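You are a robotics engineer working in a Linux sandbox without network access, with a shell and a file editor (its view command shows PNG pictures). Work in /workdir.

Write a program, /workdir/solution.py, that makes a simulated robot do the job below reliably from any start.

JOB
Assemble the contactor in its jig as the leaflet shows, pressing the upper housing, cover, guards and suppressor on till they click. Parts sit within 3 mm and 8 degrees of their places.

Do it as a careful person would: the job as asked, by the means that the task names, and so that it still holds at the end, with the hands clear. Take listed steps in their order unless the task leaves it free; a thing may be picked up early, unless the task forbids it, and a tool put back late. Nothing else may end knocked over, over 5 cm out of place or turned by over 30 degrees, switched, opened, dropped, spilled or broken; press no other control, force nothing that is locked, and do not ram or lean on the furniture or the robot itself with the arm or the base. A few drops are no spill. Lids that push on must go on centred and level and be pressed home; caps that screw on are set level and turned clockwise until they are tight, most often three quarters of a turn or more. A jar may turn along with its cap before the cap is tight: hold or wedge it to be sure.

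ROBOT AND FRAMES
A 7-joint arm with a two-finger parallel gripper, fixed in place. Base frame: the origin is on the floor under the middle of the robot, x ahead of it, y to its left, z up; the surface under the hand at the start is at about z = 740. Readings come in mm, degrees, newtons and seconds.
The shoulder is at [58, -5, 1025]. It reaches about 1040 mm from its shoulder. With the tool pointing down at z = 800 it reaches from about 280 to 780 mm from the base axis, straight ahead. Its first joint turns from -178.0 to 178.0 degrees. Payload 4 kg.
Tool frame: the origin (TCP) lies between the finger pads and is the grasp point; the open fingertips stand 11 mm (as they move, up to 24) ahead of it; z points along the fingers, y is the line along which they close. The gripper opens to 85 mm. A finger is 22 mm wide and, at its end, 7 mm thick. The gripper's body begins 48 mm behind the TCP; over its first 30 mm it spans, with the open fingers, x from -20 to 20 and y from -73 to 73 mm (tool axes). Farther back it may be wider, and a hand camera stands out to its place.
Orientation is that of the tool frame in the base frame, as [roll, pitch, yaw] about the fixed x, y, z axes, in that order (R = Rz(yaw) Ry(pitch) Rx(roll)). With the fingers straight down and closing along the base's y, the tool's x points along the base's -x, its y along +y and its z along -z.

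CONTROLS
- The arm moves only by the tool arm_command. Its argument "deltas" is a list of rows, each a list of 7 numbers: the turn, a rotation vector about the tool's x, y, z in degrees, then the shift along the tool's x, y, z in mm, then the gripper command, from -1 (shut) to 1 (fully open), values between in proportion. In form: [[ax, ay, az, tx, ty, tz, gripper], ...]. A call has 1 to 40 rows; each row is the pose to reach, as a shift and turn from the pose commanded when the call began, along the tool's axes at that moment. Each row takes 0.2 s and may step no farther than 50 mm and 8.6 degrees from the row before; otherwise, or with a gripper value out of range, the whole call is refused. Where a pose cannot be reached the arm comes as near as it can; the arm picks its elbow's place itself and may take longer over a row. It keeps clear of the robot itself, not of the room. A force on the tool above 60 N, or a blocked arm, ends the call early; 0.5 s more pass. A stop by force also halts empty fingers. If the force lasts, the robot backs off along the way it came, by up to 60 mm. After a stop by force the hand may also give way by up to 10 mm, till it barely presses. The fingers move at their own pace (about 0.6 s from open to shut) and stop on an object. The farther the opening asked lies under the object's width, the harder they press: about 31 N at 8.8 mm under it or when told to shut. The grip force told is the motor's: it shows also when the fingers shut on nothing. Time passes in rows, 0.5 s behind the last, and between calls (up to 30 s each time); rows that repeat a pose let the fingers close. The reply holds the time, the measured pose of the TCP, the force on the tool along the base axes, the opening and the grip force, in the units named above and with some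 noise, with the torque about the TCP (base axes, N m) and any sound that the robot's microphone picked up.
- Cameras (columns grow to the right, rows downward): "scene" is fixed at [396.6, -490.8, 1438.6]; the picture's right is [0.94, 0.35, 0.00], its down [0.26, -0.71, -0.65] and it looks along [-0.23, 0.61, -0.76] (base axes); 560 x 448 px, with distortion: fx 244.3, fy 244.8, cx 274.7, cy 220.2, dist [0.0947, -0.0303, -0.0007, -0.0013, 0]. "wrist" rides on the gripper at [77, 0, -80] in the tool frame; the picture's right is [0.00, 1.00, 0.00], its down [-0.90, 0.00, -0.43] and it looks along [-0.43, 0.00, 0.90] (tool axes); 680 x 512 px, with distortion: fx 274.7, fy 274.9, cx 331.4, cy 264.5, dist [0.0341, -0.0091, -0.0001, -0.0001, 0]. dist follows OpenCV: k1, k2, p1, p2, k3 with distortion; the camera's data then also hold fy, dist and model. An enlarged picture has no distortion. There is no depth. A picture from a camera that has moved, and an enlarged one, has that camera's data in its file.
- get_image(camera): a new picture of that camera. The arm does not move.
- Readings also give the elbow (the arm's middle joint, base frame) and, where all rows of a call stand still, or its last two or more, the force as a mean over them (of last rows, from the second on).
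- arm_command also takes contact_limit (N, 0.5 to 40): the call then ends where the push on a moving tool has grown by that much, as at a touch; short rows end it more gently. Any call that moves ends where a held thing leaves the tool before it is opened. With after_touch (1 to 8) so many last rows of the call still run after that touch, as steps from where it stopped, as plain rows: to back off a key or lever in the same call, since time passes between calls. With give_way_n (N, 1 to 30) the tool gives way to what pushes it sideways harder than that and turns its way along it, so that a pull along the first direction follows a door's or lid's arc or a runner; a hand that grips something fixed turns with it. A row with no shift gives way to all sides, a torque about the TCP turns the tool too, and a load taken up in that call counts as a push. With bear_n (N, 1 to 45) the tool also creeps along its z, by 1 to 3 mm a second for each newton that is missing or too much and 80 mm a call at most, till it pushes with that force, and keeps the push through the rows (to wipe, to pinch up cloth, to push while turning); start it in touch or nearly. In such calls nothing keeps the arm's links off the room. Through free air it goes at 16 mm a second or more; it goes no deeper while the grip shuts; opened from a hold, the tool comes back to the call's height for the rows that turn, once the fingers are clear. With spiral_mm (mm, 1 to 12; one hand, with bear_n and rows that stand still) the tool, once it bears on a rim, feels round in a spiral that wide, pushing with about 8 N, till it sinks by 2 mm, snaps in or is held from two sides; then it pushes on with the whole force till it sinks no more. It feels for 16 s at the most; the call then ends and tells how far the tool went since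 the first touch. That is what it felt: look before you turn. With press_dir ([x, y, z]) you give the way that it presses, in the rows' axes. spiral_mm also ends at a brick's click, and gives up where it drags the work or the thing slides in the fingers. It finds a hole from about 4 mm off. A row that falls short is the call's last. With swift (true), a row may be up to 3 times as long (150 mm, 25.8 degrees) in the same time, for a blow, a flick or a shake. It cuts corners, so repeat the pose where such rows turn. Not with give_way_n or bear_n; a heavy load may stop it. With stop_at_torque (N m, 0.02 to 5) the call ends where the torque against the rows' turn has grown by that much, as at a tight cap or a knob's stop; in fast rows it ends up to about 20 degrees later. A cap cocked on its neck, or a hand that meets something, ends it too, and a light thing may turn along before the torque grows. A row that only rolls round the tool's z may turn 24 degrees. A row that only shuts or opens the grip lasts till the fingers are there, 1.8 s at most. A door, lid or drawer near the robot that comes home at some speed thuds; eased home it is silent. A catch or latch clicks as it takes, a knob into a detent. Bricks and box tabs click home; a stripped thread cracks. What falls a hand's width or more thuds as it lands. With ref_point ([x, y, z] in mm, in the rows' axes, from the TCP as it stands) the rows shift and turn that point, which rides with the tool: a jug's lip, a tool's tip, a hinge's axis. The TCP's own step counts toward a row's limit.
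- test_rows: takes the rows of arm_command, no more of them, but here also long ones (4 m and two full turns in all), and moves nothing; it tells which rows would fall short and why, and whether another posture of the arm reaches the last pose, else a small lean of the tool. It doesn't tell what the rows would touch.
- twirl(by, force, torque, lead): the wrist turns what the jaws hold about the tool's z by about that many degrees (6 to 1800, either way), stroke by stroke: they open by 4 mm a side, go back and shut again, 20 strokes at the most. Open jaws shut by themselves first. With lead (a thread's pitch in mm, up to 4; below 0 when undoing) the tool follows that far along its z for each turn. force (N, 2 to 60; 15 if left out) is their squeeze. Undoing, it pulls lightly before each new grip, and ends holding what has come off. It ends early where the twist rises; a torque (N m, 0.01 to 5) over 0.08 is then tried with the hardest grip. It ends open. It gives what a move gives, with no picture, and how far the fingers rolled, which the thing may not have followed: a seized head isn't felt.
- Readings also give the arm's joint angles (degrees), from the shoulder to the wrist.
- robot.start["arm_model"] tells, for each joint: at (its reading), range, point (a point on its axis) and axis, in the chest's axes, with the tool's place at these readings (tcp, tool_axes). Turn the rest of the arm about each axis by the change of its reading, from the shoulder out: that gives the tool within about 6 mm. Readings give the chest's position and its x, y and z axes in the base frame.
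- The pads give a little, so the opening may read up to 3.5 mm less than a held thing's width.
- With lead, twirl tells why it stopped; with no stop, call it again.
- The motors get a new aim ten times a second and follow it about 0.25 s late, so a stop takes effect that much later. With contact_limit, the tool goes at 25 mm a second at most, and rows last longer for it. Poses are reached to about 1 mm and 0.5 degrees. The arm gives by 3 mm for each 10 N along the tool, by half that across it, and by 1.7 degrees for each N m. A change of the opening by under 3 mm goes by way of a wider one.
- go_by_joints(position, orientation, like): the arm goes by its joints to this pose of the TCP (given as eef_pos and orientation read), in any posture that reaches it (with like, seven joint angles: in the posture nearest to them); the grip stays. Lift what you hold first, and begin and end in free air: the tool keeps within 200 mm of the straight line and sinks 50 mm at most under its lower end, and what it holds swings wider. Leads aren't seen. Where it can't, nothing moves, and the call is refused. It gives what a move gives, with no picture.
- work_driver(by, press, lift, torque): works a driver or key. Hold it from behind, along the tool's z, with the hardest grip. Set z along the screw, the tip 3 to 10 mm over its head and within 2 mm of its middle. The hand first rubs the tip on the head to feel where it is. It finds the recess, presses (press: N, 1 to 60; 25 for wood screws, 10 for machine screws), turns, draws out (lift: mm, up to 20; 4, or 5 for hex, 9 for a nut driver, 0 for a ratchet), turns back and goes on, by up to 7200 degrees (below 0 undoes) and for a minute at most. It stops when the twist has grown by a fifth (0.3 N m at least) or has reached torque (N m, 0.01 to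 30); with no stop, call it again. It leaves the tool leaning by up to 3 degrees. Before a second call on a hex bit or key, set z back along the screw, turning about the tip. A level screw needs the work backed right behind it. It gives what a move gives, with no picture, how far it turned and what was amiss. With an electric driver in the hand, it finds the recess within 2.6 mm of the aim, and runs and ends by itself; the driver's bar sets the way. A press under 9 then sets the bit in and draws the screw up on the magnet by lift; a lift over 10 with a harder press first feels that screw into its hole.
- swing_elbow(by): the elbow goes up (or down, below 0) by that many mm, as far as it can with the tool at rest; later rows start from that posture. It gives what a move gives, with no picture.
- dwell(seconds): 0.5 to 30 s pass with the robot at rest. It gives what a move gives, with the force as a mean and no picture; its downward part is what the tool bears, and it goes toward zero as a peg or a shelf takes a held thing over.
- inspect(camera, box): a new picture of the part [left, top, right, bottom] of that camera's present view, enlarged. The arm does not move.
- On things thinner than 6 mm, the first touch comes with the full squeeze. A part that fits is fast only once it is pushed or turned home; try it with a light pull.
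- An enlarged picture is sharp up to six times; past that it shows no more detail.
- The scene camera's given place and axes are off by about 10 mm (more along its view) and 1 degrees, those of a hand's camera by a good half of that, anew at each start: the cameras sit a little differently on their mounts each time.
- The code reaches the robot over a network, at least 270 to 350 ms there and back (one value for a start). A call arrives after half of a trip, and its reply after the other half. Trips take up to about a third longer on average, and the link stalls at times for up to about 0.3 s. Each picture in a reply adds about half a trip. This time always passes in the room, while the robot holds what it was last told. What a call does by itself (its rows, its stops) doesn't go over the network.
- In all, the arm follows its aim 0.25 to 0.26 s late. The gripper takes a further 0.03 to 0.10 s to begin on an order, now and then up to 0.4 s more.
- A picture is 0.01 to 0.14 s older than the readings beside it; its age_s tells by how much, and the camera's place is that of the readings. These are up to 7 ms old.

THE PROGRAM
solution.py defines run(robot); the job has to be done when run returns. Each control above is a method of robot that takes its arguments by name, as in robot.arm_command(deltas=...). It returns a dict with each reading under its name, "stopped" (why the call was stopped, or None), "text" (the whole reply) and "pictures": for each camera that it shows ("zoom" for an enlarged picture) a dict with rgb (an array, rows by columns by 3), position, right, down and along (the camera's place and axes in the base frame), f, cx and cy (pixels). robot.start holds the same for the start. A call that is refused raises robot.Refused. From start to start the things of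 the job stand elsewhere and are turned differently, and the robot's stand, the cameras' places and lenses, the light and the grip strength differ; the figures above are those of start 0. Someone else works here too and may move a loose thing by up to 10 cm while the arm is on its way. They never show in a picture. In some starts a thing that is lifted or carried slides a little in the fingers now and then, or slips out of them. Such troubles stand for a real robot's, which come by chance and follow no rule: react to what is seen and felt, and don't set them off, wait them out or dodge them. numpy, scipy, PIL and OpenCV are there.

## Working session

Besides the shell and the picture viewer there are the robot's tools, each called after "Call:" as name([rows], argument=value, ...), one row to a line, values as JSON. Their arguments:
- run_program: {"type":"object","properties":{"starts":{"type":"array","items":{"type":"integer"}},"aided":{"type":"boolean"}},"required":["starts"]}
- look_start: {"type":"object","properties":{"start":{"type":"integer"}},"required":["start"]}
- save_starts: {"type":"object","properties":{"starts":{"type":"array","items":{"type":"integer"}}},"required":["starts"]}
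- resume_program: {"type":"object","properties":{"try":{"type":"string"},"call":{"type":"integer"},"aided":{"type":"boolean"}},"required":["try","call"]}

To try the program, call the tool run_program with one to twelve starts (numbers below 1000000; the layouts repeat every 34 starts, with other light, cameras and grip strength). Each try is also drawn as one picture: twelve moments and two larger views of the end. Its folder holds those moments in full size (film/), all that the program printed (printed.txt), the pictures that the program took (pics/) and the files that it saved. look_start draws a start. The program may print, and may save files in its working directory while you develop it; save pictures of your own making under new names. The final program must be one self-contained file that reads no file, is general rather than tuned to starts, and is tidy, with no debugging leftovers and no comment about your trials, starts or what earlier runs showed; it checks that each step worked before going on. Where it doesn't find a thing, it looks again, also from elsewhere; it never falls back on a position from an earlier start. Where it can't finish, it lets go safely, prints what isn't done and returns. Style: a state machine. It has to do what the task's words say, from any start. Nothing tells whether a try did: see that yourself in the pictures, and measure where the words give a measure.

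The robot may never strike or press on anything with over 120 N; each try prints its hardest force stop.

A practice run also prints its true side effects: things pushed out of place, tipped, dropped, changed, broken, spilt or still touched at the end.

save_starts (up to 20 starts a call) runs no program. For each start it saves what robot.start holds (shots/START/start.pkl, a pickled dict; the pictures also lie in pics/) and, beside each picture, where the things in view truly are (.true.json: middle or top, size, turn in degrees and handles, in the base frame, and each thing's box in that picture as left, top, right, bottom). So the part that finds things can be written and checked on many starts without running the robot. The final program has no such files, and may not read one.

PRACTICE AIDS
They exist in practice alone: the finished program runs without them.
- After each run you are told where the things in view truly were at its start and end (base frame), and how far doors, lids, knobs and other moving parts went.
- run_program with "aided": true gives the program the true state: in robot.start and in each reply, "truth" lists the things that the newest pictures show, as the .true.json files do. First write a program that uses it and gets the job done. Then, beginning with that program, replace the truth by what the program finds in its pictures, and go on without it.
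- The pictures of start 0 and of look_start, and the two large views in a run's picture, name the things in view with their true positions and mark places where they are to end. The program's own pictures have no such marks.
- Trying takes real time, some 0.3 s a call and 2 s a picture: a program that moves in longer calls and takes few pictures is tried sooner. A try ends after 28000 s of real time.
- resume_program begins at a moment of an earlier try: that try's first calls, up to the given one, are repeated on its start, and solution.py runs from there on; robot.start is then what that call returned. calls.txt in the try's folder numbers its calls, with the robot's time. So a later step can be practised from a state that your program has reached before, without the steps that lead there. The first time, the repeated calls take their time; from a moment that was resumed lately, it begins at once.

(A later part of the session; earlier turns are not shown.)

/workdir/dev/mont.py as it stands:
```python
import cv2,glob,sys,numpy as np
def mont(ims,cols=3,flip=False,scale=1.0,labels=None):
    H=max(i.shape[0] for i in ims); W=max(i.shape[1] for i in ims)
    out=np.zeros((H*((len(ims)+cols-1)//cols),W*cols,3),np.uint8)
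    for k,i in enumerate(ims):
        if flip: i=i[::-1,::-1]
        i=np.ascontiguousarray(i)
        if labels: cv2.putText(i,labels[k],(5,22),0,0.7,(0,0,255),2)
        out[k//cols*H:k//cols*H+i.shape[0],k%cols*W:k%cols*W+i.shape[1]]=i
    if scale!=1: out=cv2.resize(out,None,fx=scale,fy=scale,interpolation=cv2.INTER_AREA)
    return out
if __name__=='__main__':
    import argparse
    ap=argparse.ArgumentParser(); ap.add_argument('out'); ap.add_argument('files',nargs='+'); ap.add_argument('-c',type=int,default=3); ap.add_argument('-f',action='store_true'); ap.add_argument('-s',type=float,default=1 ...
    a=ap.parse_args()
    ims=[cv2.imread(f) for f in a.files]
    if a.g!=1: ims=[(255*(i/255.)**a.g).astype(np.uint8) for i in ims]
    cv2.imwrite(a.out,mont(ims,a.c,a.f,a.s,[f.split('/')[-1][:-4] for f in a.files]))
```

Call:
run_program(starts=[0,1,5,6,9,10], aided=true)

```text
start 0: the program ran to its end; ended at 98 s after 54 calls; force stops 0; side effects: none; picture: runs/011_start0/film.png
truly, at the start (base frame, mm): lower housing middle [681.0, 383.0, 763.0], turned -169.0 degrees; magnet core middle [575.0, 402.0, 755.0], turned 48.0 degrees; copper coil middle [459.0, 169.0, 751.0], turned 175.0 degrees; return spring middle [442.0, 103.0, 747.0], turned 30.0 degrees; contact carrier middle [534.0, 324.0, 757.0], turned -13.0 degrees; brass terminal middle [349.0, 69.0, 748.0], turned 99.0 degrees; brass terminal middle [429.0, -124.0, 748.0], turned 33.0 degrees; brass terminal middle [599.0, -40.0, 748.0], turned 5.0 degrees; brass terminal middle [644.0, -17.0, 748.0], turned 52.0 degrees; brass terminal middle [697.0, 110.0, 748.0], turned 106.0 degrees; brass terminal middle [553.0, -175.0, 748.0], turned 49.0 degrees; contact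 bridge middle [502.0, 196.0, 751.0], turned 82.0 degrees; contact bridge middle [352.0, 161.0, 751.0], turned 45.0 degrees; contact bridge middle [666.0, 134.0, 744.0], turned 102.0 degrees; upper housing middle [447.0, 288.0, 758.0], turned 86.0 degrees; arc cover middle [659.0, 279.0, 755.0], turned -132.0 degrees
truly, at the end (base frame, mm): lower housing middle [681.0, 383.0, 763.0], turned -169.0 degrees; magnet core middle [575.0, 402.0, 755.0], turned 48.0 degrees; copper coil middle [459.0, 169.0, 751.0], turned 175.0 degrees; return spring middle [442.0, 103.0, 747.0], turned 30.0 degrees; contact carrier middle [534.0, 324.0, 757.0], turned -13.0 degrees; brass terminal middle [349.0, 69.0, 748.0], turned 99.0 degrees; brass terminal middle [429.0, -124.0, 748.0], turned 33.0 degrees; brass terminal middle [599.0, -40.0, 748.0], turned 5.0 degrees; brass terminal middle [644.0, -17.0, 748.0], turned 52.0 degrees; brass terminal middle [697.0, 110.0, 748.0], turned 106.0 degrees; brass terminal middle [553.0, -175.0, 748.0], turned 49.0 degrees; contact bridge middle [502.0, 196.0, 751.0], turned 82.0 degrees; contact bridge middle [352.0, 161.0, 751.0], turned 45.0 degrees; contact bridge middle [666.0, 134.0, 744.0], turned 102.0 degrees; upper housing middle [447.0, 288.0, 758.0], turned 86.0 degrees; arc cover middle [659.0, 279.0, 755.0], turned -132.0 degrees
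[593.73050248 182.55557897 750.        ]

start 1: the program ran to its end; ended at 92 s after 54 calls; force stops 0; side effects: none; picture: runs/011_start1/film.png
truly, at the start (base frame, mm): lower housing middle [665.0, 61.0, 763.0], turned -90.0 degrees; magnet core middle [583.0, 10.0, 755.0], turned 179.0 degrees; copper coil middle [558.0, -254.0, 751.0], turned 56.0 degrees; return spring middle [647.0, 154.0, 747.0], turned 175.0 degrees; contact carrier middle [652.0, -63.0, 757.0], turned 9.0 degrees; brass terminal middle [537.0, -352.0, 748.0], turned -171.0 degrees; brass terminal middle [711.0, -392.0, 748.0], turned -88.0 degrees; brass terminal middle [536.0, -146.0, 748.0], turned 53.0 degrees; brass terminal middle [601.0, -489.0, 748.0], turned 1.0 degrees; brass terminal middle [485.0, -292.0, 748.0], turned -42.0 degrees; brass terminal middle [570.0, -29.0, 748.0], turned -170.0 degrees; contact bridge middle [478.0, -362.0, 751.0], turned 170.0 degrees; contact bridge middle [636.0, -370.0, 751.0], turned 110.0 degrees; contact bridge middle [606.0, -318.0, 751.0], turned -140.0 degrees; upper housing middle [458.0, -58.0, 758.0], turned 88.0 degrees; arc cover middle [728.0, -291.0, 755.0], turned -177.0 degrees
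truly, at the end (base frame, mm): lower housing middle [665.0, 61.0, 763.0], turned -90.0 degrees; magnet core middle [583.0, 10.0, 755.0], turned 179.0 degrees; copper coil middle [558.0, -254.0, 751.0], turned 56.0 degrees; return spring middle [647.0, 154.0, 747.0], turned 175.0 degrees; contact carrier middle [652.0, -63.0, 757.0], turned 9.0 degrees; brass terminal middle [537.0, -352.0, 748.0], turned -171.0 degrees; brass terminal middle [711.0, -392.0, 748.0], turned -88.0 degrees; brass terminal middle [536.0, -146.0, 748.0], turned 53.0 degrees; brass terminal middle [601.0, -489.0, 748.0], turned 1.0 degrees; brass terminal middle [485.0, -292.0, 748.0], turned -42.0 degrees; brass terminal middle [570.0, -29.0, 748.0], turned -170.0 degrees; contact bridge middle [478.0, -362.0, 751.0], turned 170.0 degrees; contact bridge middle [636.0, -370.0, 751.0], turned 110.0 degrees; contact bridge middle [606.0, -318.0, 751.0], turned -140.0 degrees; upper housing middle [458.0, -58.0, 758.0], turned 88.0 degrees; arc cover middle [728.0, -291.0, 755.0], turned -177.0 degrees
[ 637.49950148 -179.08509301  750.        ]

start 5: the program ran to its end; ended at 87 s after 54 calls; force stops 0; side effects: none; picture: runs/011_start5/film.png
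truly, at the start (base frame, mm): lower housing middle [652.0, 234.0, 763.0], turned -54.0 degrees; magnet core middle [476.0, 279.0, 755.0], turned 107.0 degrees; copper coil middle [316.0, 69.0, 751.0], turned 123.0 degrees; return spring middle [490.0, -79.0, 747.0], turned 116.0 degrees; contact carrier middle [522.0, 117.0, 757.0], turned -54.0 degrees; brass terminal middle [597.0, 86.0, 748.0], turned 13.0 degrees; brass terminal middle [356.0, -178.0, 748.0], turned -13.0 degrees; brass terminal middle [742.0, -340.0, 748.0], turned 34.0 degrees; brass terminal middle [669.0, -327.0, 748.0], turned 86.0 degrees; brass terminal middle [612.0, -217.0, 748.0], turned 4.0 degrees; brass terminal middle [729.0, -215.0, 748.0], turned 178.0 degrees; contact bridge middle [496.0, 28.0, 751.0], turned -77.0 degrees; contact bridge middle [657.0, -147.0, 751.0], turned -41.0 degrees; contact bridge middle [698.0, -269.0, 751.0], turned -152.0 degrees; upper housing middle [676.0, 90.0, 758.0], turned 116.0 degrees; arc cover middle [539.0, -169.0, 755.0], turned 74.0 degrees
truly, at the end (base frame, mm): lower housing middle [652.0, 234.0, 763.0], turned -54.0 degrees; magnet core middle [476.0, 279.0, 755.0], turned 107.0 degrees; copper coil middle [316.0, 69.0, 751.0], turned 123.0 degrees; return spring middle [490.0, -79.0, 747.0], turned 116.0 degrees; contact carrier middle [522.0, 117.0, 757.0], turned -54.0 degrees; brass terminal middle [597.0, 86.0, 748.0], turned 13.0 degrees; brass terminal middle [356.0, -178.0, 748.0], turned -13.0 degrees; brass terminal middle [742.0, -340.0, 748.0], turned 34.0 degrees; brass terminal middle [669.0, -327.0, 748.0], turned 86.0 degrees; brass terminal middle [612.0, -217.0, 748.0], turned 4.0 degrees; brass terminal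 middle [729.0, -215.0, 748.0], turned 178.0 degrees; contact bridge middle [496.0, 28.0, 751.0], turned -77.0 degrees; contact bridge middle [657.0, -147.0, 751.0], turned -41.0 degrees; contact bridge middle [698.0, -269.0, 751.0], turned -152.0 degrees; upper housing middle [676.0, 90.0, 758.0], turned 116.0 degrees; arc cover middle [539.0, -169.0, 755.0], turned 74.0 degrees
[591.36298094 -28.18715331 750.        ]

start 6: the program ran to its end; ended at 97 s after 54 calls; force stops 0; side effects: none; picture: runs/011_start6/film.png
truly, at the start (base frame, mm): lower housing middle [587.0, 449.0, 763.0], turned -108.0 degrees; magnet core middle [410.0, 111.0, 755.0], turned -2.0 degrees; copper coil middle [547.0, 311.0, 751.0], turned 18.0 degrees; return spring middle [424.0, 352.0, 747.0], turned 176.0 degrees; contact carrier middle [467.0, 191.0, 757.0], turned 13.0 degrees; brass terminal middle [448.0, -128.0, 748.0], turned 161.0 degrees; brass terminal middle [385.0, -243.0, 748.0], turned 2.0 degrees; brass terminal middle [391.0, -211.0, 748.0], turned 171.0 degrees; brass terminal middle [680.0, -184.0, 748.0], turned 14.0 degrees; brass terminal middle [528.0, 0.0, 748.0], turned 46.0 degrees; brass terminal middle [522.0, -276.0, 748.0], turned -175.0 degrees; contact bridge middle [716.0, -27.0, 751.0], turned 105.0 degrees; contact bridge middle [733.0, -83.0, 751.0], turned -12.0 degrees; contact bridge middle [670.0, -22.0, 751.0], turned 92.0 degrees; upper housing middle [702.0, 230.0, 758.0], turned -45.0 degrees; arc cover middle [582.0, -91.0, 755.0], turned 119.0 degrees
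truly, at the end (base frame, mm): lower housing middle [587.0, 449.0, 763.0], turned -108.0 degrees; magnet core middle [410.0, 111.0, 755.0], turned -2.0 degrees; copper coil middle [547.0, 311.0, 751.0], turned 18.0 degrees; return spring middle [424.0, 352.0, 747.0], turned 176.0 degrees; contact carrier middle [467.0, 191.0, 757.0], turned 13.0 degrees; brass terminal middle [448.0, -128.0, 748.0], turned 161.0 degrees; brass terminal middle [385.0, -243.0, 748.0], turned 2.0 degrees; brass terminal middle [391.0, -211.0, 748.0], turned 171.0 degrees; brass terminal middle [680.0, -184.0, 748.0], turned 14.0 degrees; brass terminal middle [528.0, 0.0, 748.0], turned 46.0 degrees; brass terminal middle [522.0, -276.0, 748.0], turned -175.0 degrees; contact bridge middle [716.0, -27.0, 751.0], turned 105.0 degrees; contact bridge middle [733.0, -83.0, 751.0], turned -12.0 degrees; contact bridge middle [670.0, -22.0, 751.0], turned 92.0 degrees; upper housing middle [702.0, 230.0, 758.0], turned -45.0 degrees; arc cover middle [582.0, -91.0, 755.0], turned 119.0 degrees
[603.68257362  72.90849034 750.        ]

start 9: the program ran to its end; ended at 96 s after 54 calls; force stops 0; side effects: none; picture: runs/011_start9/film.png
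truly, at the start (base frame, mm): lower housing middle [646.0, 304.0, 763.0], turned -27.0 degrees; magnet core middle [457.0, 113.0, 755.0], turned -18.0 degrees; copper coil middle [395.0, 186.0, 751.0], turned -9.0 degrees; return spring middle [571.0, 473.0, 747.0], turned 109.0 degrees; contact carrier middle [673.0, 455.0, 757.0], turned -60.0 degrees; brass terminal middle [692.0, 7.0, 748.0], turned 142.0 degrees; brass terminal middle [525.0, 193.0, 748.0], turned 95.0 degrees; brass terminal middle [385.0, 38.0, 748.0], turned -43.0 degrees; brass terminal middle [600.0, -85.0, 748.0], turned -168.0 degrees; brass terminal middle [614.0, 4.0, 748.0], turned 17.0 degrees; brass terminal middle [523.0, 22.0, 748.0], turned -38.0 degrees; contact bridge middle [543.0, -109.0, 751.0], turned -106.0 degrees; contact bridge middle [644.0, -235.0, 751.0], turned 138.0 degrees; contact bridge middle [703.0, 190.0, 751.0], turned 95.0 degrees; upper housing middle [481.0, 329.0, 758.0], turned 93.0 degrees; arc cover middle [765.0, -170.0, 755.0], turned 91.0 degrees
truly, at the end (base frame, mm): lower housing middle [646.0, 304.0, 763.0], turned -27.0 degrees; magnet core middle [457.0, 113.0, 755.0], turned -18.0 degrees; copper coil middle [395.0, 186.0, 751.0], turned -9.0 degrees; return spring middle [571.0, 473.0, 747.0], turned 109.0 degrees; contact carrier middle [673.0, 455.0, 757.0], turned -60.0 degrees; brass terminal middle [692.0, 7.0, 748.0], turned 142.0 degrees; brass terminal middle [525.0, 193.0, 748.0], turned 95.0 degrees; brass terminal middle [385.0, 38.0, 748.0], turned -43.0 degrees; brass terminal middle [600.0, -85.0, 748.0], turned -168.0 degrees; brass terminal middle [614.0, 4.0, 748.0], turned 17.0 degrees; brass terminal middle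 [523.0, 22.0, 748.0], turned -38.0 degrees; contact bridge middle [543.0, -109.0, 751.0], turned -106.0 degrees; contact bridge middle [644.0, -235.0, 751.0], turned 138.0 degrees; upper housing middle [481.0, 329.0, 758.0], turned 93.0 degrees; arc cover middle [765.0, -170.0, 755.0], turned 91.0 degrees; finger guard middle [432.0, -9.0, 749.0], turned -108.0 degrees
[592.83494399 121.14428292 750.        ]

start 10: the program ran to its end; ended at 93 s after 54 calls; force stops 0; side effects: none; picture: runs/011_start10/film.png
truly, at the start (base frame, mm): lower housing middle [659.0, 251.0, 763.0], turned 171.0 degrees; magnet core middle [342.0, 250.0, 755.0], turned -162.0 degrees; copper coil middle [582.0, 154.0, 751.0], turned 102.0 degrees; contact carrier middle [755.0, 188.0, 757.0], turned -25.0 degrees; brass terminal middle [498.0, 26.0, 748.0], turned -100.0 degrees; brass terminal middle [738.0, -39.0, 748.0], turned 38.0 degrees; brass terminal middle [603.0, -133.0, 748.0], turned -117.0 degrees; brass terminal middle [416.0, 72.0, 748.0], turned -54.0 degrees; brass terminal middle [446.0, -34.0, 748.0], turned -64.0 degrees; brass terminal middle [727.0, -153.0, 748.0], turned -68.0 degrees; contact bridge middle [641.0, -40.0, 751.0], turned 13.0 degrees; contact bridge middle [501.0, -29.0, 751.0], turned 25.0 degrees; contact bridge middle [799.0, -222.0, 751.0], turned -25.0 degrees; upper housing middle [508.0, 361.0, 758.0], turned -22.0 degrees; arc cover middle [870.0, -235.0, 755.0], turned 129.0 degrees; finger guard middle [718.0, -207.0, 749.0], turned 82.0 degrees
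truly, at the end (base frame, mm): lower housing middle [659.0, 251.0, 763.0], turned 171.0 degrees; magnet core middle [342.0, 250.0, 755.0], turned -162.0 degrees; copper coil middle [582.0, 154.0, 751.0], turned 102.0 degrees; return spring middle [780.0, 321.0, 747.0], turned -45.0 degrees; contact carrier middle [755.0, 188.0, 757.0], turned -25.0 degrees; brass terminal middle [498.0, 26.0, 748.0], turned -100.0 degrees; brass terminal middle [738.0, -39.0, 748.0], turned 38.0 degrees; brass terminal middle [603.0, -133.0, 748.0], turned -117.0 degrees; brass terminal middle [416.0, 72.0, 748.0], turned -54.0 degrees; brass terminal middle [446.0, -34.0, 748.0], turned -64.0 degrees; brass terminal middle [727.0, -153.0, 748.0], turned -68.0 degrees; contact bridge middle [641.0, -40.0, 751.0], turned 13.0 degrees; contact bridge middle [501.0, -29.0, 751.0], turned 25.0 degrees; contact bridge middle [799.0, -222.0, 751.0], turned -25.0 degrees; upper housing middle [508.0, 361.0, 758.0], turned -22.0 degrees; arc cover middle [870.0, -235.0, 755.0], turned 129.0 degrees
[646.89446171  75.95726668 750.        ]
```

```bash
cd /workdir; ls runs; python3 - <<'EOF'
import sys,glob; sys.path.insert(0,'dev')
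from rect import *
ims=[]
fs=sorted(glob.glob('runs/01[1-9]_*/views.pkl'))
for f in fs:
    V=pickle.load(open(f,'rb')); ims.append(V[-1]['rgb'][...,::-1])
V=pickle.load(open(fs[1],'rb')); ims+=[v['rgb'][...,::-1] for v in V if v['name'] in('first','survey')]
cv2.imwrite('pics/m.png',mont(ims,4,scale=.65))
EOF
```

```text
002_start1
003_start0
004_start0
005_start0
007_start0
008_start0
009_start0
010_start0
011_start0
011_start1
011_start10
011_start5
011_start6
011_start9
```

View /workdir/pics/m.png

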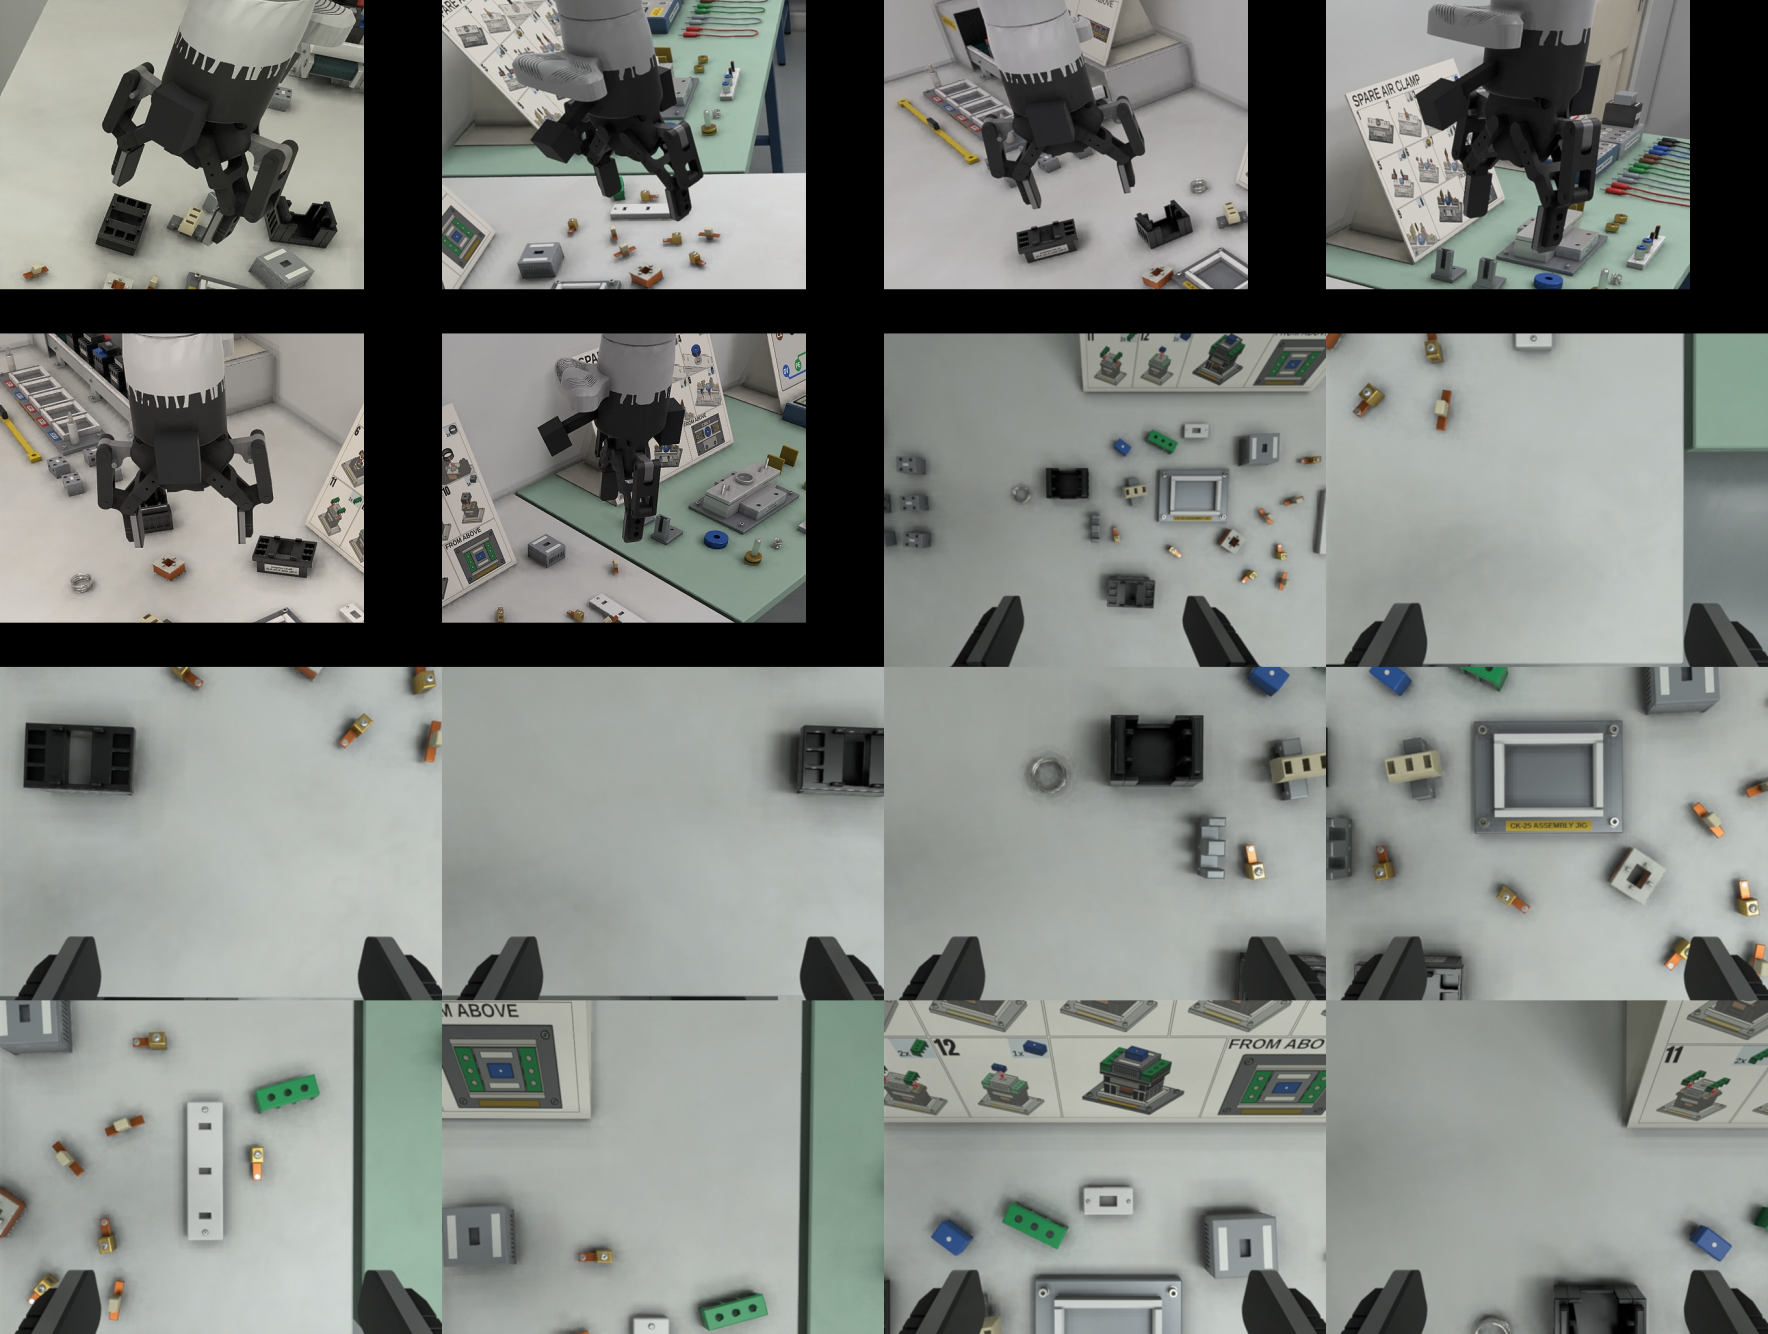

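```bash
mkdir -p /workdir/src; cd /workdir; cat > src/1_head.py <<'EOF'
"""Assemble the CK-25 contactor in its jig, in the order of the leaflet.

Every part is known by a small model of blocks. The hand camera is calibrated on the jig, and
parts are found and measured by fitting the edges of their models to its pictures. A planner picks
grasps that are free both where a part lies and where it goes, and sets a part down in between if
it has to be righted or brought nearer. A state machine (class Job) takes each part from the
table to its seat and checks every step by sight and by touch.

Lengths are in mm, angles in degrees, forces in newtons. Poses are 4 x 4 matrices.
"""
import itertools
import math
from dataclasses import dataclass, field

import cv2
import numpy as np
from numpy.lib.stride_tricks import sliding_window_view
from scipy.spatial import ConvexHull
from scipy.spatial.transform import Rotation


# ---------------------------------------------------------------- poses

def pose(xyz=(0, 0, 0), rx=0, ry=0, rz=0):
    T = np.eye(4)
    T[:3, :3] = Rotation.from_euler('xyz', [rx, ry, rz], degrees=True).as_matrix()
    T[:3, 3] = xyz
    return T


def inv(T):
    out = np.eye(4)
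    out[:3, :3] = T[:3, :3].T
    out[:3, 3] = -T[:3, :3].T @ T[:3, 3]
    return out


def apply(T, points):
    return np.asarray(points, float) @ T[:3, :3].T + T[:3, 3]


def shifted(T, by):
    out = T.copy()
    out[:3, 3] += by
    return out


def twisted(T, twist, about):
    """T shifted by twist[:3] and turned by the rotation vector twist[3:] (radians) about a point."""
    out = np.eye(4)
    out[:3, :3] = Rotation.from_rotvec(twist[3:]).as_matrix()
    out[:3, 3] = about + twist[:3] - out[:3, :3] @ about
    return out @ T


def turn_between(A, B):
    """The rotation vector, in the outer frame, that takes the axes of A to those of B."""
    return Rotation.from_matrix(B[:3, :3] @ A[:3, :3].T).as_rotvec(degrees=True)


def norm(v):
    return float(np.linalg.norm(v))


def unit(v):
    return v / np.maximum(np.linalg.norm(v, axis=-1, keepdims=True), 1e-9)


def wrap(angle):
    return (angle + 180) % 360 - 180


def heading(v):
    return math.degrees(math.atan2(v[1], v[0]))


def lean(axis):
    """The angle between a unit vector and the vertical line."""
    return math.degrees(math.acos(min(1.0, abs(axis[2]))))


UP = np.array([0.0, 0.0, 1.0])

EOF
cat > src/2_shapes.py <<'EOF'

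# ---------------------------------------------------------------- models of the things

BLACK, GREY, WHITE, CREAM, COPPER, BRASS, GREEN, BLUE, PLAIN = range(9)
FACES = ((0, 2, 3, 1), (4, 5, 7, 6), (0, 1, 5, 4), (2, 6, 7, 3), (0, 4, 6, 2), (1, 3, 7, 5))


def span(size):
    return size if isinstance(size, tuple) else (-size, size)


def spans(size):
    """A half width gives one span about the middle; a list [from, to] gives it and its mirror image."""
    return [tuple(size), (-size[1], -size[0])] if isinstance(size, list) else [span(size)]


def blocks(x, y, z, colour, bevel=0.4, taper=(0, 0)):
    """Blocks as (eight corners, colour, bevel); taper draws the top face in."""
    out = []
    for xs, ys in itertools.product(spans(x), spans(y)):
        corners = [(xs[i] + k * taper[0] * (1 - 2 * i), ys[j] + k * taper[1] * (1 - 2 * j), z[k])
                   for k in (0, 1) for j in (0, 1) for i in (0, 1)]
        out.append((np.array(corners, float), colour, bevel))
    return out


def patches(x, y, z, colour=PLAIN):
    """Level rectangles (labels, mouths of pockets) as (outline, colour)."""
    return [(np.array([(a, c, z), (b, c, z), (b, d, z), (a, d, z)], float), colour)
            for (a, b), (c, d) in itertools.product(spans(x), spans(y))]


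def disc(x, y, z, radius, colour=PLAIN):
    a = np.linspace(0, 2 * math.pi, 12, endpoint=False)
    radius *= 1.025
    return [(np.c_[x + radius * np.cos(a), y + radius * np.sin(a), np.full(12, z)], colour)]


def stations(a, b, pitch, margin=0.0):
    """Evenly spread points on the line from a to b."""
    length = norm(b - a)
    if length <= 2 * margin:
        return (a + b)[None] / 2
    n = max(1, round((length - 2 * margin) / pitch))
    return a + (margin + (np.arange(n) + 0.5) / n * (length - 2 * margin))[:, None] * (b - a) / length


class Shape:
    """A thing as convex blocks, flat marks and wire, with sample points on its edges and faces."""

    def __init__(self, solids, marks=(), wire=None, see_through=False):
        self.corners = np.array([s[0] for s in solids])
        self.low, self.high = self.corners.min(1), self.corners.max(1)
        self.bounds = np.array([self.low.min(0), self.high.max(0)])
        self.middle = self.bounds.mean(0)
        self.radius = norm(self.bounds[1] - self.middle)
        self.see_through = see_through
        quads = self.corners[:, FACES]
        self.normals = unit(np.cross(quads[:, :, 2] - quads[:, :, 0], quads[:, :, 3] - quads[:, :, 1]))
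        self.offsets = (self.normals * quads[:, :, 0]).sum(-1)
        self.pitch = float(np.clip(self.radius / 16, 1.0, 3.0))
        self.skin = np.concatenate([self._grid(q, 2.5, 0) for q in quads.reshape(-1, 4, 3)]
                                   + [self.corners.reshape(-1, 3)])
        self.skin = self.skin[~self.contains(self.skin, -0.3)]
        self._sample_edges([] if see_through else solids, marks, wire)
        self._sample_faces([] if see_through else solids, marks)

    @staticmethod
    def _grid(quad, pitch, margin):
        near, far = stations(quad[0], quad[1], pitch, margin), stations(quad[3], quad[2], pitch, margin)
        far = far[np.linspace(0, len(far) - 1, len(near)).round().astype(int)]
        return np.concatenate([stations(a, b, pitch, margin) for a, b in zip(near, far)])

    def _sample_edges(self, solids, marks, wire):
        rows = []                       # point, direction, both faces' normals, bevel, wire radius
        for (corners, _, bevel), normals in zip(solids, self.normals):
            for f, g in itertools.combinations(range(6), 2):
                ends = corners[sorted(set(FACES[f]) & set(FACES[g]))]
                if len(ends) == 2 and norm(ends[1] - ends[0]) > 2.2:
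                    rows += [(*p, *unit(ends[1] - ends[0]), *normals[f], *normals[g], bevel, 0)
                             for p in stations(*ends, self.pitch, 0.8)
                             if not self.contains(p + 0.3 * np.array([normals[f], normals[g]])
                                                  - 0.1 * (normals[f] + normals[g])).any()]
        for outline, _ in marks:
            normal = unit(np.cross(outline[1] - outline[0], outline[2] - outline[1]))
            for a, b in zip(outline, np.roll(outline, -1, 0)):
                rows += [(*p, *unit(b - a), *normal, *normal, 0, 0) for p in stations(a, b, self.pitch, 0.5)]
        if wire is not None:
            line, radius = wire
            rows += [(*(a + b) / 2, *unit(b - a), *UP, *UP, 0, side * radius)
                     for a, b in zip(line, line[1:]) for side in (-1, 1)]
        rows = np.array(rows).reshape(-1, 14)
        self.edge, self.along, self.face_a, self.face_b = np.split(rows[:, :12], 4, 1)
        self.bevel, self.wire = rows[:, 12], rows[:, 13]

    def _sample_faces(self, solids, marks):
        rows = np.array([(*p, *normal, colour)
                         for (corners, colour, _), normals in zip(solids, self.normals)
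                         for face, normal in zip(FACES, normals)
                         for p in self._grid(corners[list(face)], 1.6 * self.pitch, 0.5)]).reshape(-1, 7)
        for outline, colour in marks:
            low, high = outline.min(0), outline.max(0)
            rows[np.all((rows[:, :3] > low - 0.8) & (rows[:, :3] < high + 0.8), 1), 6] = PLAIN
            inset = np.minimum((high - low) / 2 - 0.1, 0.8)
            rows[np.all((rows[:, :3] > low + inset) & (rows[:, :3] < high - inset), 1), 6] = colour
        rows = rows[(rows[:, 6] != PLAIN) & ~self.contains(rows[:, :3] + 0.3 * rows[:, 3:6])]
        self.spot, self.spot_normal, self.spot_colour = rows[:, :3], rows[:, 3:6], rows[:, 6].astype(int)

    def contains(self, points, margin=0.0):
        depth = np.einsum('kfi,ni->nkf', self.normals, points) - self.offsets
        return (depth.max(2) < margin).any(1)

    def hides(self, points, eye, margin=0.0):
        """Which of the points the blocks hide from the eye (all in the shape's own frame)."""
        if self.see_through or not len(points):
            return np.zeros(len(points), bool)
        planes = self.normals.transpose(1, 0, 2).reshape(-1, 3).astype(np.float32)
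        offsets = (self.offsets.T.reshape(-1) + margin).astype(np.float32)
        start = (planes @ points.T.astype(np.float32) - offsets[:, None]).reshape(6, -1, len(points))
        rate = (planes @ eye.astype(np.float32) - offsets).reshape(6, -1, 1) - start
        cut = -start / np.where(np.abs(rate) < 1e-6, 1e-6, rate)
        enter = np.where(rate < -1e-6, cut, 0).max(0)
        leave = np.where(rate >= -1e-6, cut, 1).min(0)
        return (np.maximum(enter, 0) < np.minimum(leave, 1)).any(0)

    def distance(self, points):
        """The distance of each point (in the shape's own frame) from the blocks; below 0 inside."""
        gap = np.maximum(self.low[:, None] - points, points - self.high[:, None])
        return (np.linalg.norm(np.maximum(gap, 0), axis=2) + np.minimum(gap.max(2), 0)).min(0)


def helix(radius, bottom, top, turns):
    t = np.linspace(0, 1, int(turns * 48))
    a = 2 * math.pi * turns * t
    return np.c_[radius * np.cos(a), radius * np.sin(a), bottom + (top - bottom) * t]


POLES = (-14.5, 0.0, 14.5)

JIG = Shape(blocks(65, 49.5, (0, 10), GREY, 0.8) + blocks(46.5, [27.5, 35.5], (10, 20), WHITE, 0)
            + blocks([38.5, 46.5], 27.5, (10, 20), WHITE, 0),
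            patches(38, (-47.1, -38.1), 10, BRASS))
LOWER = Shape(blocks(38, 27, (0, 3), BLACK) + blocks([26.5, 38], 27, (3, 34), BLACK)
              + blocks([15, 26.5], [24, 27], (3, 34), BLACK) + blocks(15, [24, 27], (3, 12), BLACK)
              + blocks([26.5, 34], 23, (34, 46), BLACK, 2) + blocks([20, 26.5], [8.5, 12.5], (3, 44), BLACK, 1.5))
CORE = Shape(blocks(26, 8, (0, 9), GREY, 0.2) + blocks([18, 26], 8, (9, 28.8), GREY, 0.1)
             + blocks(7, 8, (9, 28.8), GREY, 0.1) + blocks([18, 26], 8, (28.8, 30), GREY, 0, (1.2, 1.2))
             + blocks(7, 8, (28.8, 30), GREY, 0, (1.2, 1.2)))
COIL = Shape(blocks(17, 19, (0, 2), WHITE) + blocks(16, 18, (2, 17), COPPER, 1) + blocks(17, 19, (17, 19), WHITE)
             + blocks([9.3, 13.3], 2, (19, 23), WHITE, 1) + blocks(2, [9.6, 13.6], (19, 23), WHITE, 1),
             patches(7.5, 8.5, 19))
SPRING = Shape(blocks(15.3, 6.3, (0, 14), PLAIN) + blocks(6.3, 15.3, (0, 14), PLAIN)
               + blocks(11.7, 11.7, (0, 14), PLAIN), wire=(helix(14.5, 0.8, 13.2, 3.5), 0.8), see_through=True)
CARRIER = Shape(blocks([18, 26], 8, (0, 7), GREY) + blocks(7, 8, (0, 7), GREY) + blocks(26, 8, (7, 15), GREY)
                + blocks(10.5, 21, (15, 24), CREAM, 0) + blocks(10.5, 21, (24, 33), CREAM, 0, (2.5, 2)),
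                [m for y in POLES for m in patches(5.3, (y - 2.8, y + 2.8), 33)])
UPPER = Shape(blocks(38, 27, (0, 21), BLACK) + blocks(45, 27, (21, 30), BLACK, 0.7)
              + blocks([12, 22], [20.5, 24], (30, 36), BLACK, 1),
              [m for y in POLES for m in patches([27.5, 42.5], (y - 6, y + 6), 30)] + patches(11, 21.5, 30))
TERMINAL = Shape(blocks((1, 15), 5.5, (0, 15), BRASS, 0.6) + blocks((-15, 1), 4, (6, 8), COPPER),
                 disc(8, 0, 15, 4) + disc(-11.7, 0, 8.6, 2.7))
BRIDGE = Shape(blocks(5, 2.5, (0, 8), CREAM, 0.6) + blocks(18, 4, (8, 10.4), COPPER)
               + blocks(6, 4, (10.4, 22), CREAM, 0.9))
COVER = Shape(blocks(25, [24.3, 27], (0, 22), GREY) + blocks([22, 25], 24.3, (4, 22), GREY)
              + blocks(25, 27, (22, 30), GREY, 0.8),
              patches(18, [15, 22], 30, WHITE) + patches(7.3, 4.3, 30))
GUARD = Shape(blocks(9.5, [23, 27], (0, 15), GREEN, 0.6) + blocks(9.5, [6.1, 8.4], (2, 15), GREEN)
              + blocks(9.5, 27, (15, 18), GREEN, 0.7), [m for y in POLES for m in disc(0, y, 18, 3.3)])
SUPPRESSOR = Shape(blocks(7, 4, (0, 6), PLAIN) + blocks(14, 9, (6, 20), BLUE, 1), disc(0, 0, 20, 2))

EOF
cat > src/3_vision.py <<'EOF'

# ---------------------------------------------------------------- measuring in pictures

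# Per colour: the middle and the spread of log brightness, log red/green and log green/blue, against the table.
COLOURS = np.array([[-1.9, 0.0, 0.0, 0.75, 0.25, 0.25], [-0.6, -0.05, -0.08, 0.3, 0.09, 0.1],
                    [0.0, 0.0, 0.02, 0.25, 0.07, 0.08], [-0.2, 0.03, 0.2, 0.35, 0.07, 0.09],
                    [-0.6, 0.55, 0.6, 0.6, 0.25, 0.4], [-0.35, 0.13, 0.8, 0.5, 0.11, 0.45],
                    [-0.5, -0.8, 0.4, 0.6, 0.4, 0.25], [-0.9, -0.55, -0.6, 0.6, 0.35, 0.3]], np.float32)
ON_TABLE = (30, 30, 0.25, 0.25, 0.25, 30)       # how far a fit may stray: shifts, then turns
FAINT_EDGE = 0.03


class View:
    """One enlarged picture with the pose of the camera (x right, y down, z ahead) that took it."""

    def __init__(self, picture, camera, cast):
        self.rgb, self.camera = picture['rgb'], camera
        self.f, self.centre = picture['f'], np.array([picture['cx'], picture['cy']])
        self.size = np.array(self.rgb.shape[1::-1])
        self.log = np.log(cv2.GaussianBlur(self.rgb.astype(np.float32), (0, 0), 0.7) + 25)
        self.white = (cast * np.percentile(self.rgb[::4, ::4, 1], 85)).astype(np.float32)
        self._colours = None

    @property
    def eye(self):
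        return self.camera[:3, 3]

    def project(self, points):
        q = (points - self.eye) @ self.camera[:3, :3]
        return q[..., :2] / np.maximum(q[..., 2:], 1) * self.f + self.centre

    def shows(self, points, margin=3):
        uv = self.project(points)
        return np.all((uv > margin) & (uv < self.size - 1 - margin), -1)

    def scale(self, point):
        """Pixels per mm at a point."""
        return self.f / max((point - self.eye) @ self.camera[:3, 2], 1)

    def on_level(self, uv, z):
        ray = np.concatenate([(uv - self.centre) / self.f, np.ones(np.shape(uv)[:-1] + (1,))], -1)
        ray = ray @ self.camera[:3, :3].T
        return self.eye + ray * (z - self.eye[2]) / ray[..., 2:]

    def sample(self, image, points):
        uv = self.project(points).astype(np.float32).reshape(len(points), -1, 2)
        values = cv2.remap(image, uv[..., 0], uv[..., 1], cv2.INTER_LINEAR, borderMode=cv2.BORDER_REPLICATE)
        return values.reshape(points.shape[:-1] + image.shape[2:])

    def likeness(self, rgb):
        """How much each pixel looks like each colour, from 0 to 1 (colours first)."""
        c = np.log((rgb + 6) / self.white)
        features = np.stack([c[..., 1], c[..., 0] - c[..., 1], c[..., 1] - c[..., 2]], -1)
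        return np.stack([np.exp(-0.5 * np.square(np.square((features - k[:3]) / k[3:]).sum(-1) / 2.5))
                         for k in COLOURS])

    @property
    def colours(self):
        if self._colours is None:
            self._colours = self.likeness(cv2.GaussianBlur(self.rgb.astype(np.float32), (0, 0), 0.8))
        return self._colours


def hidden(view, points, blockers):
    out = ~view.shows(points)
    for shape, T in blockers:
        ray = unit(points - view.eye)
        centre = apply(T, shape.middle) - view.eye
        near = ~out & (np.linalg.norm(np.cross(ray, centre), axis=1) < shape.radius + 1)
        if near.any():
            back = inv(T)
            out[near] = shape.hides(apply(back, points[near]), apply(back, view.eye), 0.1)
    return out


def visible_edges(view, shape, T, blockers=(), every=1):
    """Points on the edges in sight: place, direction, direction across (as seen) and weight."""
    eye = apply(inv(T), view.eye)
    point, along, a, b, bevel, wire = (v[::every] for v in (shape.edge, shape.along, shape.face_a,
                                                            shape.face_b, shape.bevel, shape.wire))
    sight = unit(eye - point)
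    across = np.cross(sight, along)
    foreshortening = np.linalg.norm(across, axis=1)
    across = unit(across)
    facing_a, facing_b = (sight * a).sum(1), (sight * b).sum(1)
    outline = facing_a * facing_b < 0
    out_a, out_b = (across * a).sum(1), (across * b).sum(1)
    cut = np.where(outline, np.where(np.abs(out_a) < np.abs(out_b), out_a, out_b), (out_a + out_b) / 2)
    seen = (foreshortening > 0.35) & ((np.maximum(facing_a, facing_b) > 0.1) | (wire != 0))
    seen[seen] = ~shape.hides((point + 0.25 * (a + b))[seen], eye)
    point = apply(T, point + (wire - bevel * cut)[:, None] * across)
    seen[seen] = ~hidden(view, (point + 0.5 * (a + b) @ T[:3, :3].T)[seen], blockers)
    weight = np.where(outline | (np.abs(a - b).sum(1) == 0), 1.0, 0.3) * foreshortening
    return point[seen], along[seen] @ T[:3, :3].T, across[seen] @ T[:3, :3].T, weight[seen]


def visible_spots(view, shape, T, blockers=(), every=1):
    """Points on the faces in sight: place, colour and weight."""
    eye = apply(inv(T), view.eye)
    point, normal = shape.spot[::every], shape.spot_normal[::every]
    facing = (unit(eye - point) * normal).sum(1)
    point = point + 0.3 * normal
    seen = facing > 0.25
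    seen[seen] = ~shape.hides(point[seen], eye)
    point = apply(T, point)
    seen[seen] = ~hidden(view, point[seen], blockers)
    return point[seen], shape.spot_colour[::every][seen], facing[seen]


class Edges:
    """The steps in brightness or colour that a picture has near each visible edge of a model."""

    def __init__(self, view, shape, T, reach, blockers=()):
        self.point, along, self.across, self.weight = visible_edges(view, shape, T, blockers)
        self.pixel = 1 / view.scale(apply(T, shape.middle))
        step = max(0.6 * self.pixel, reach / 20)
        count = int(reach / step) + 3
        self.offset = np.zeros((len(self.point), 2 * count - 3))
        self.strength = self.offset.copy()
        if not len(self.point):
            return
        offsets = np.arange(-count, count + 1) * step
        lengthwise = np.linspace(-0.4, 0.4, 3) * shape.pitch
        grid = (self.point[:, None, None] + offsets[:, None, None] * self.across[:, None, None]
                + lengthwise[:, None] * along[:, None, None])
        profile = view.sample(view.log, grid).mean(2)
        slope = np.sqrt(np.square(profile[:, 2:] - profile[:, :-2]).mean(2))
        before, here, after = slope[:, :-2], slope[:, 1:-1], slope[:, 2:]
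        peak = (here >= before) & (here > after) & (here > FAINT_EDGE / 2)
        fraction = 0.5 * (before - after) / np.minimum(before - 2 * here + after, -1e-9)
        self.offset = offsets[2:-2] + np.clip(fraction, -0.5, 0.5) * step
        self.strength = np.where(peak, here / (here + 2 * FAINT_EDGE), 0)

    def nearest(self, expected, spread):
        """The likeliest step for each point: its offset and how much it counts."""
        merit = self.strength * np.exp(-0.5 * np.square((self.offset - expected[:, None]) / spread))
        rows, best = np.arange(len(merit)), merit.argmax(1)
        return self.offset[rows, best], merit[rows, best] * self.weight

    def jacobian(self, about):
        return np.c_[self.across, np.cross(self.point - about, self.across)]


def stiffness(slack, axes):
    """The weight that holds a twist near zero, from its slack along and about the given axes."""
    rotate = np.kron(np.eye(2), axes)
    return rotate @ np.diag(1 / np.square(np.r_[slack[:3], np.radians(slack[3:])])) @ rotate.T


def fit(view, shape, T, slack=ON_TABLE, axes=np.eye(3), blockers=(), reach=2.5, anchor=None):
    """Draw the pose T onto the picture's edges; slack tells how far it may stray from the anchor."""
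    anchor = T if anchor is None else anchor
    prior = stiffness(slack, axes)
    for reach in (reach, reach / 2, reach / 3):
        about = apply(T, shape.middle)
        edges = Edges(view, shape, T, max(reach, 2.5 / view.scale(about)), blockers)
        if len(edges.point) < 10:
            break
        strayed = np.r_[about - apply(anchor, shape.middle), np.radians(turn_between(anchor, T))]
        J, twist = edges.jacobian(about), np.zeros(6)
        for spread in np.array([0.7, 0.5, 0.35, 0.25]) * reach:
            spread = max(spread, 0.2, 0.8 * edges.pixel)
            offset, weight = edges.nearest(J @ twist, spread)
            weight = weight / (4 * spread ** 2)
            twist = np.linalg.solve(J.T * weight @ J + prior, J.T * weight @ offset - prior @ strayed)
        T = twisted(T, twist, about)
    return T


def agreement(view, shape, T, blockers=()):
    """How well the picture bears out the edges and the colours of a model, from 0 to 1 each."""
    spread = max(0.35, 1.0 / view.scale(apply(T, shape.middle)))
    edges = Edges(view, shape, T, 3 * spread, blockers)
    if len(edges.point) < 10:
        return 0.0, 0.0
    edge = edges.nearest(np.zeros(len(edges.point)), spread)[1].sum() / edges.weight.sum()
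    point, colour, weight = visible_spots(view, shape, T, blockers)
    if len(point) < 4:
        return edge, edge
    u, v = view.project(point).round().astype(int).T
    like = view.colours[colour, v, u] * weight
    shares = [(like[colour == c].sum(), weight[colour == c].sum()) for c in set(colour)]
    return edge, sum(a / b ** 0.5 for a, b in shares) / sum(b ** 0.5 for _, b in shares)


def search(view, shape, poses, within, blockers=(), keep=3):
    """Slide the model over the picture in each of the poses; the best few, as (score, shift in pixels, pose)."""
    centre = np.mean([apply(T, shape.middle) for T in poses], 0)
    cell = float(np.clip(shape.radius / 22, 0.7, 1.6))
    zoom = min(1.0, 1 / (cell * view.scale(centre)))
    slide = int(within * view.scale(centre) * zoom) + 1
    half = slide + int(1.5 * (shape.radius + 8) * view.scale(centre) * zoom)
    origin = view.project(centre) - half / zoom
    warp = np.array([[zoom, 0, -zoom * origin[0]], [0, zoom, -zoom * origin[1]]])
    rgb = cv2.warpAffine(cv2.GaussianBlur(view.rgb, (0, 0), 0.45 / zoom), warp, (2 * half + 1,) * 2,
                         borderMode=cv2.BORDER_REPLICATE).astype(np.float32)
    log = np.log(rgb + 25)
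    gx, gy = cv2.Sobel(log, -1, 1, 0) / 4, cv2.Sobel(log, -1, 0, 1) / 4
    total = np.sqrt((gx * gx + gy * gy).mean(2)) + 1e-6
    maps = []
    for angle in np.arange(12) * math.pi / 12:
        part = np.sqrt(np.square(gx * math.cos(angle) + gy * math.sin(angle)).mean(2))
        strength = (part / total) ** 8 * total ** 2 / (total ** 2 + (3 * FAINT_EDGE) ** 2)
        maps.append(cv2.GaussianBlur(strength, (0, 0), 0.8) * 1.3)
    windows = sliding_window_view(np.concatenate([maps, view.likeness(rgb)]), (2 * slide + 1,) * 2, (1, 2))
    found = []
    for T in poses:
        point, along, _, weight = visible_edges(view, shape, T, blockers, 2)
        if len(point) < 8:
            continue
        run = view.project(point + along) - view.project(point)
        layer = np.round(np.arctan2(run[:, 0], -run[:, 1]) * 12 / math.pi).astype(int) % 12
        weight = weight / weight.sum()
        spot, colour, facing = visible_spots(view, shape, T, blockers, 2)
        if len(spot):
            point, layer = np.r_[point, spot], np.r_[layer, 12 + colour]
            facing = facing / np.sqrt(np.bincount(colour, facing)[colour])
            weight = np.r_[0.6 * weight, 0.4 * facing / facing.sum()]
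        corner = np.round((view.project(point) - origin) * zoom).astype(int) - slide
        u, v = np.clip(corner, 0, windows.shape[1] - 1).T
        score = np.tensordot(weight.astype(np.float32), windows[layer, v, u], 1)
        v, u = np.unravel_index(score.argmax(), score.shape)
        found.append((float(score[v, u]), (np.array([u, v]) - slide) / zoom, T))
    return sorted(found, key=lambda f: -f[0])[:keep]


def slid(view, shape, T, shift):
    """The pose T, moved level so that its picture moves by shift."""
    centre = apply(T, shape.middle)
    return shifted(T, view.on_level(view.project(centre) + shift, centre[2]) - centre)

EOF
cat > dev/lib.py <<'EOF'
import sys,glob,pickle,os,time
sys.path.insert(0,'/workdir/dev')
_src=''.join(open(f).read() for f in sorted(glob.glob('/workdir/src/[1-9]_*.py')))
open('/workdir/dev/sol.py','w').write(_src)
from sol import *
from mont import mont
np.set_printoptions(precision=2,suppress=True,linewidth=200)
MOUNT0=pose([77,0,-80.2],-25.48,0,90)
def toolT(v): return pose(v['eef_pos'],*v['orientation'])
def cast_of(rgb):
    c=np.percentile(rgb.reshape(-1,3),75,axis=0); return c/c[1]
def draw(view,items,blockers=(),im=None,gamma=0.7,crop=None,up=1):
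    if im is None: im=np.ascontiguousarray((255*(view.rgb[...,::-1]/255.)**gamma).astype(np.uint8))
    if up!=1: im=cv2.resize(im,None,fx=up,fy=up,interpolation=cv2.INTER_CUBIC)
    for it in items:
        sh,T=it[:2]; col=it[2] if len(it)>2 else (0,0,255)
        p,a,c,w=visible_edges(view,sh,T,blockers)
        for (u,v),ww in zip((view.project(p)+.5)*up-.5,w):
            cv2.circle(im,(int(round(u*16)),int(round(v*16))),14,col if ww>.31 else (255,120,0),-1,cv2.LINE_AA,4)
    if crop is not None:
        sh,T=items[0][:2]; c=apply(T,sh.middle); u,v=view.project(c)*up; h=(sh.radius*1.05+crop)*view.scale(c)*up
        im=cv2.getRectSubPix(im,(int(2*h),int(2*h)),(float(u),float(v)))
    return im
EOF
cat > dev/t3.py <<'EOF'
from lib import *
V=pickle.load(open('/workdir/runs/009_start0/views.pkl','rb')); V[8]['name']='core'
CAL=np.array([0.304,0.641,0.165,0.008,0.662,7.407])
MOUNT=MOUNT0@pose(CAL[3:],*CAL[:3])
P=dict(jig=(JIG,[594.5,173.3,740,-90]),lower=(LOWER,[681,383,740,-169]),core=(CORE,[575,402,740,48]),coil=(COIL,[459,169,740,175]),spring=(SPRING,[442,103,740,30]),carrier=(CARRIER,[534,324,740,-13]),terminal=(TERMINAL,[599,-40,740,5]),bridge=(BRIDGE,[502,196,740,82]),upper=(UPPER,[447,288,740,86]),cover=(COVER,[659,279,740,-132]),guard=(GUARD,[729,-161,740,-18]),supp=(SUPPRESSOR,[519,-2,740,-16]))
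cast=cast_of(V[19]['rgb']); print(cast)
if __name__=='__main__':
  ims=[];labs=[]
  for i in [int(a) for a in sys.argv[1].split(',')]:
    v=V[i]; sh,p=P[v['name']]; T0=pose(p[:3],rz=p[3])
    w=View(v,toolT(v)@MOUNT,cast); t=time.time()
    T=fit(w,sh,T0); t=time.time()-t
    print(i,v['name'],T[:3,3]-T0[:3,3],turn_between(T0,T),np.array(agreement(w,sh,T)),len(sh.edge),len(sh.spot),len(sh.skin),'%.2fs'%t)
    ims.append(cv2.resize(draw(w,[(sh,T)],crop=0,up=1.3),(500,500),interpolation=cv2.INTER_AREA)); labs.append(str(i))
  cv2.imwrite('/workdir/pics/m.png',mont(ims,4,labels=labs))
EOF
cd dev; time python3 t3.py 1,3,6,7,11,15,21,27,28,34,40,51,52,57,61,65
```

```text
[1.06 1.   0.9 ]
1 jig [ 0.16 -0.67  0.51] [ 0.06  0.09 -0.06] [0.66 0.86] 572 1479 6684 0.04s
3 jig [ 0.7   0.4  -0.03] [-0.02  0.29 -0.02] [0.53 0.69] 572 1479 6684 0.05s
6 lower [-0.33  0.35  0.33] [-0.02  0.03  0.01] [0.75 0.95] 510 990 5476 0.03s
7 lower [-0.41  1.17  0.01] [ 0.02  0.03 -0.07] [0.6  0.82] 510 990 5476 0.05s
11 core [-0.16 -0.05 -0.  ] [ 0.05  0.06 -0.02] [0.66 0.81] 330 585 1324 0.05s
15 coil [-0.26  0.06 -0.05] [0.01 0.06 0.41] [0.56 0.9 ] 418 622 1796 0.05s
21 spring [0.19 0.01 0.06] [ 0.13 -0.1  -8.74] [0.59 0.59] 334 0 738 0.04s
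27 carrier [ 0.89  1.36 -0.01] [ 0.02  0.05 -0.09] [0.54 0.93] 290 404 1678 0.03s
28 carrier [0.29 0.59 0.02] [-0.01 -0.03  0.06] [0.54 0.84] 290 404 1678 0.02s
34 terminal [-0.91  1.17  0.08] [0.   0.01 0.63] [0.62 0.91] 216 330 238 0.03s
40 bridge [-0.27 -0.65 -0.04] [-0.01 -0.02 -0.14] [0.68 0.88] 200 243 304 0.03s
51 upper [-0.13  0.66 -0.3 ] [ 0.11  0.05 -0.25] [0.74 0.94] 448 658 4360 0.04s
52 upper [-0.65  0.27 -0.11] [-0.12  0.17 -0.18] [0.72 0.84] 448 658 4360 0.04s
57 cover [ 0.22  0.65 -0.03] [0.07 0.03 0.39] [0.66 0.94] 364 830 2644 0.04s
61 guard [1.47 0.14 0.15] [ 0.07 -0.11 -0.03] [0.56 0.95] 342 504 968 0.04s
65 supp [-0.17  0.07  0.03] [ 0.02 -0.03 -0.86] [0.6  0.95] 242 528 458 0.02s
real	0m7.718s
user	0m6.520s
sys	0m0.579s
```

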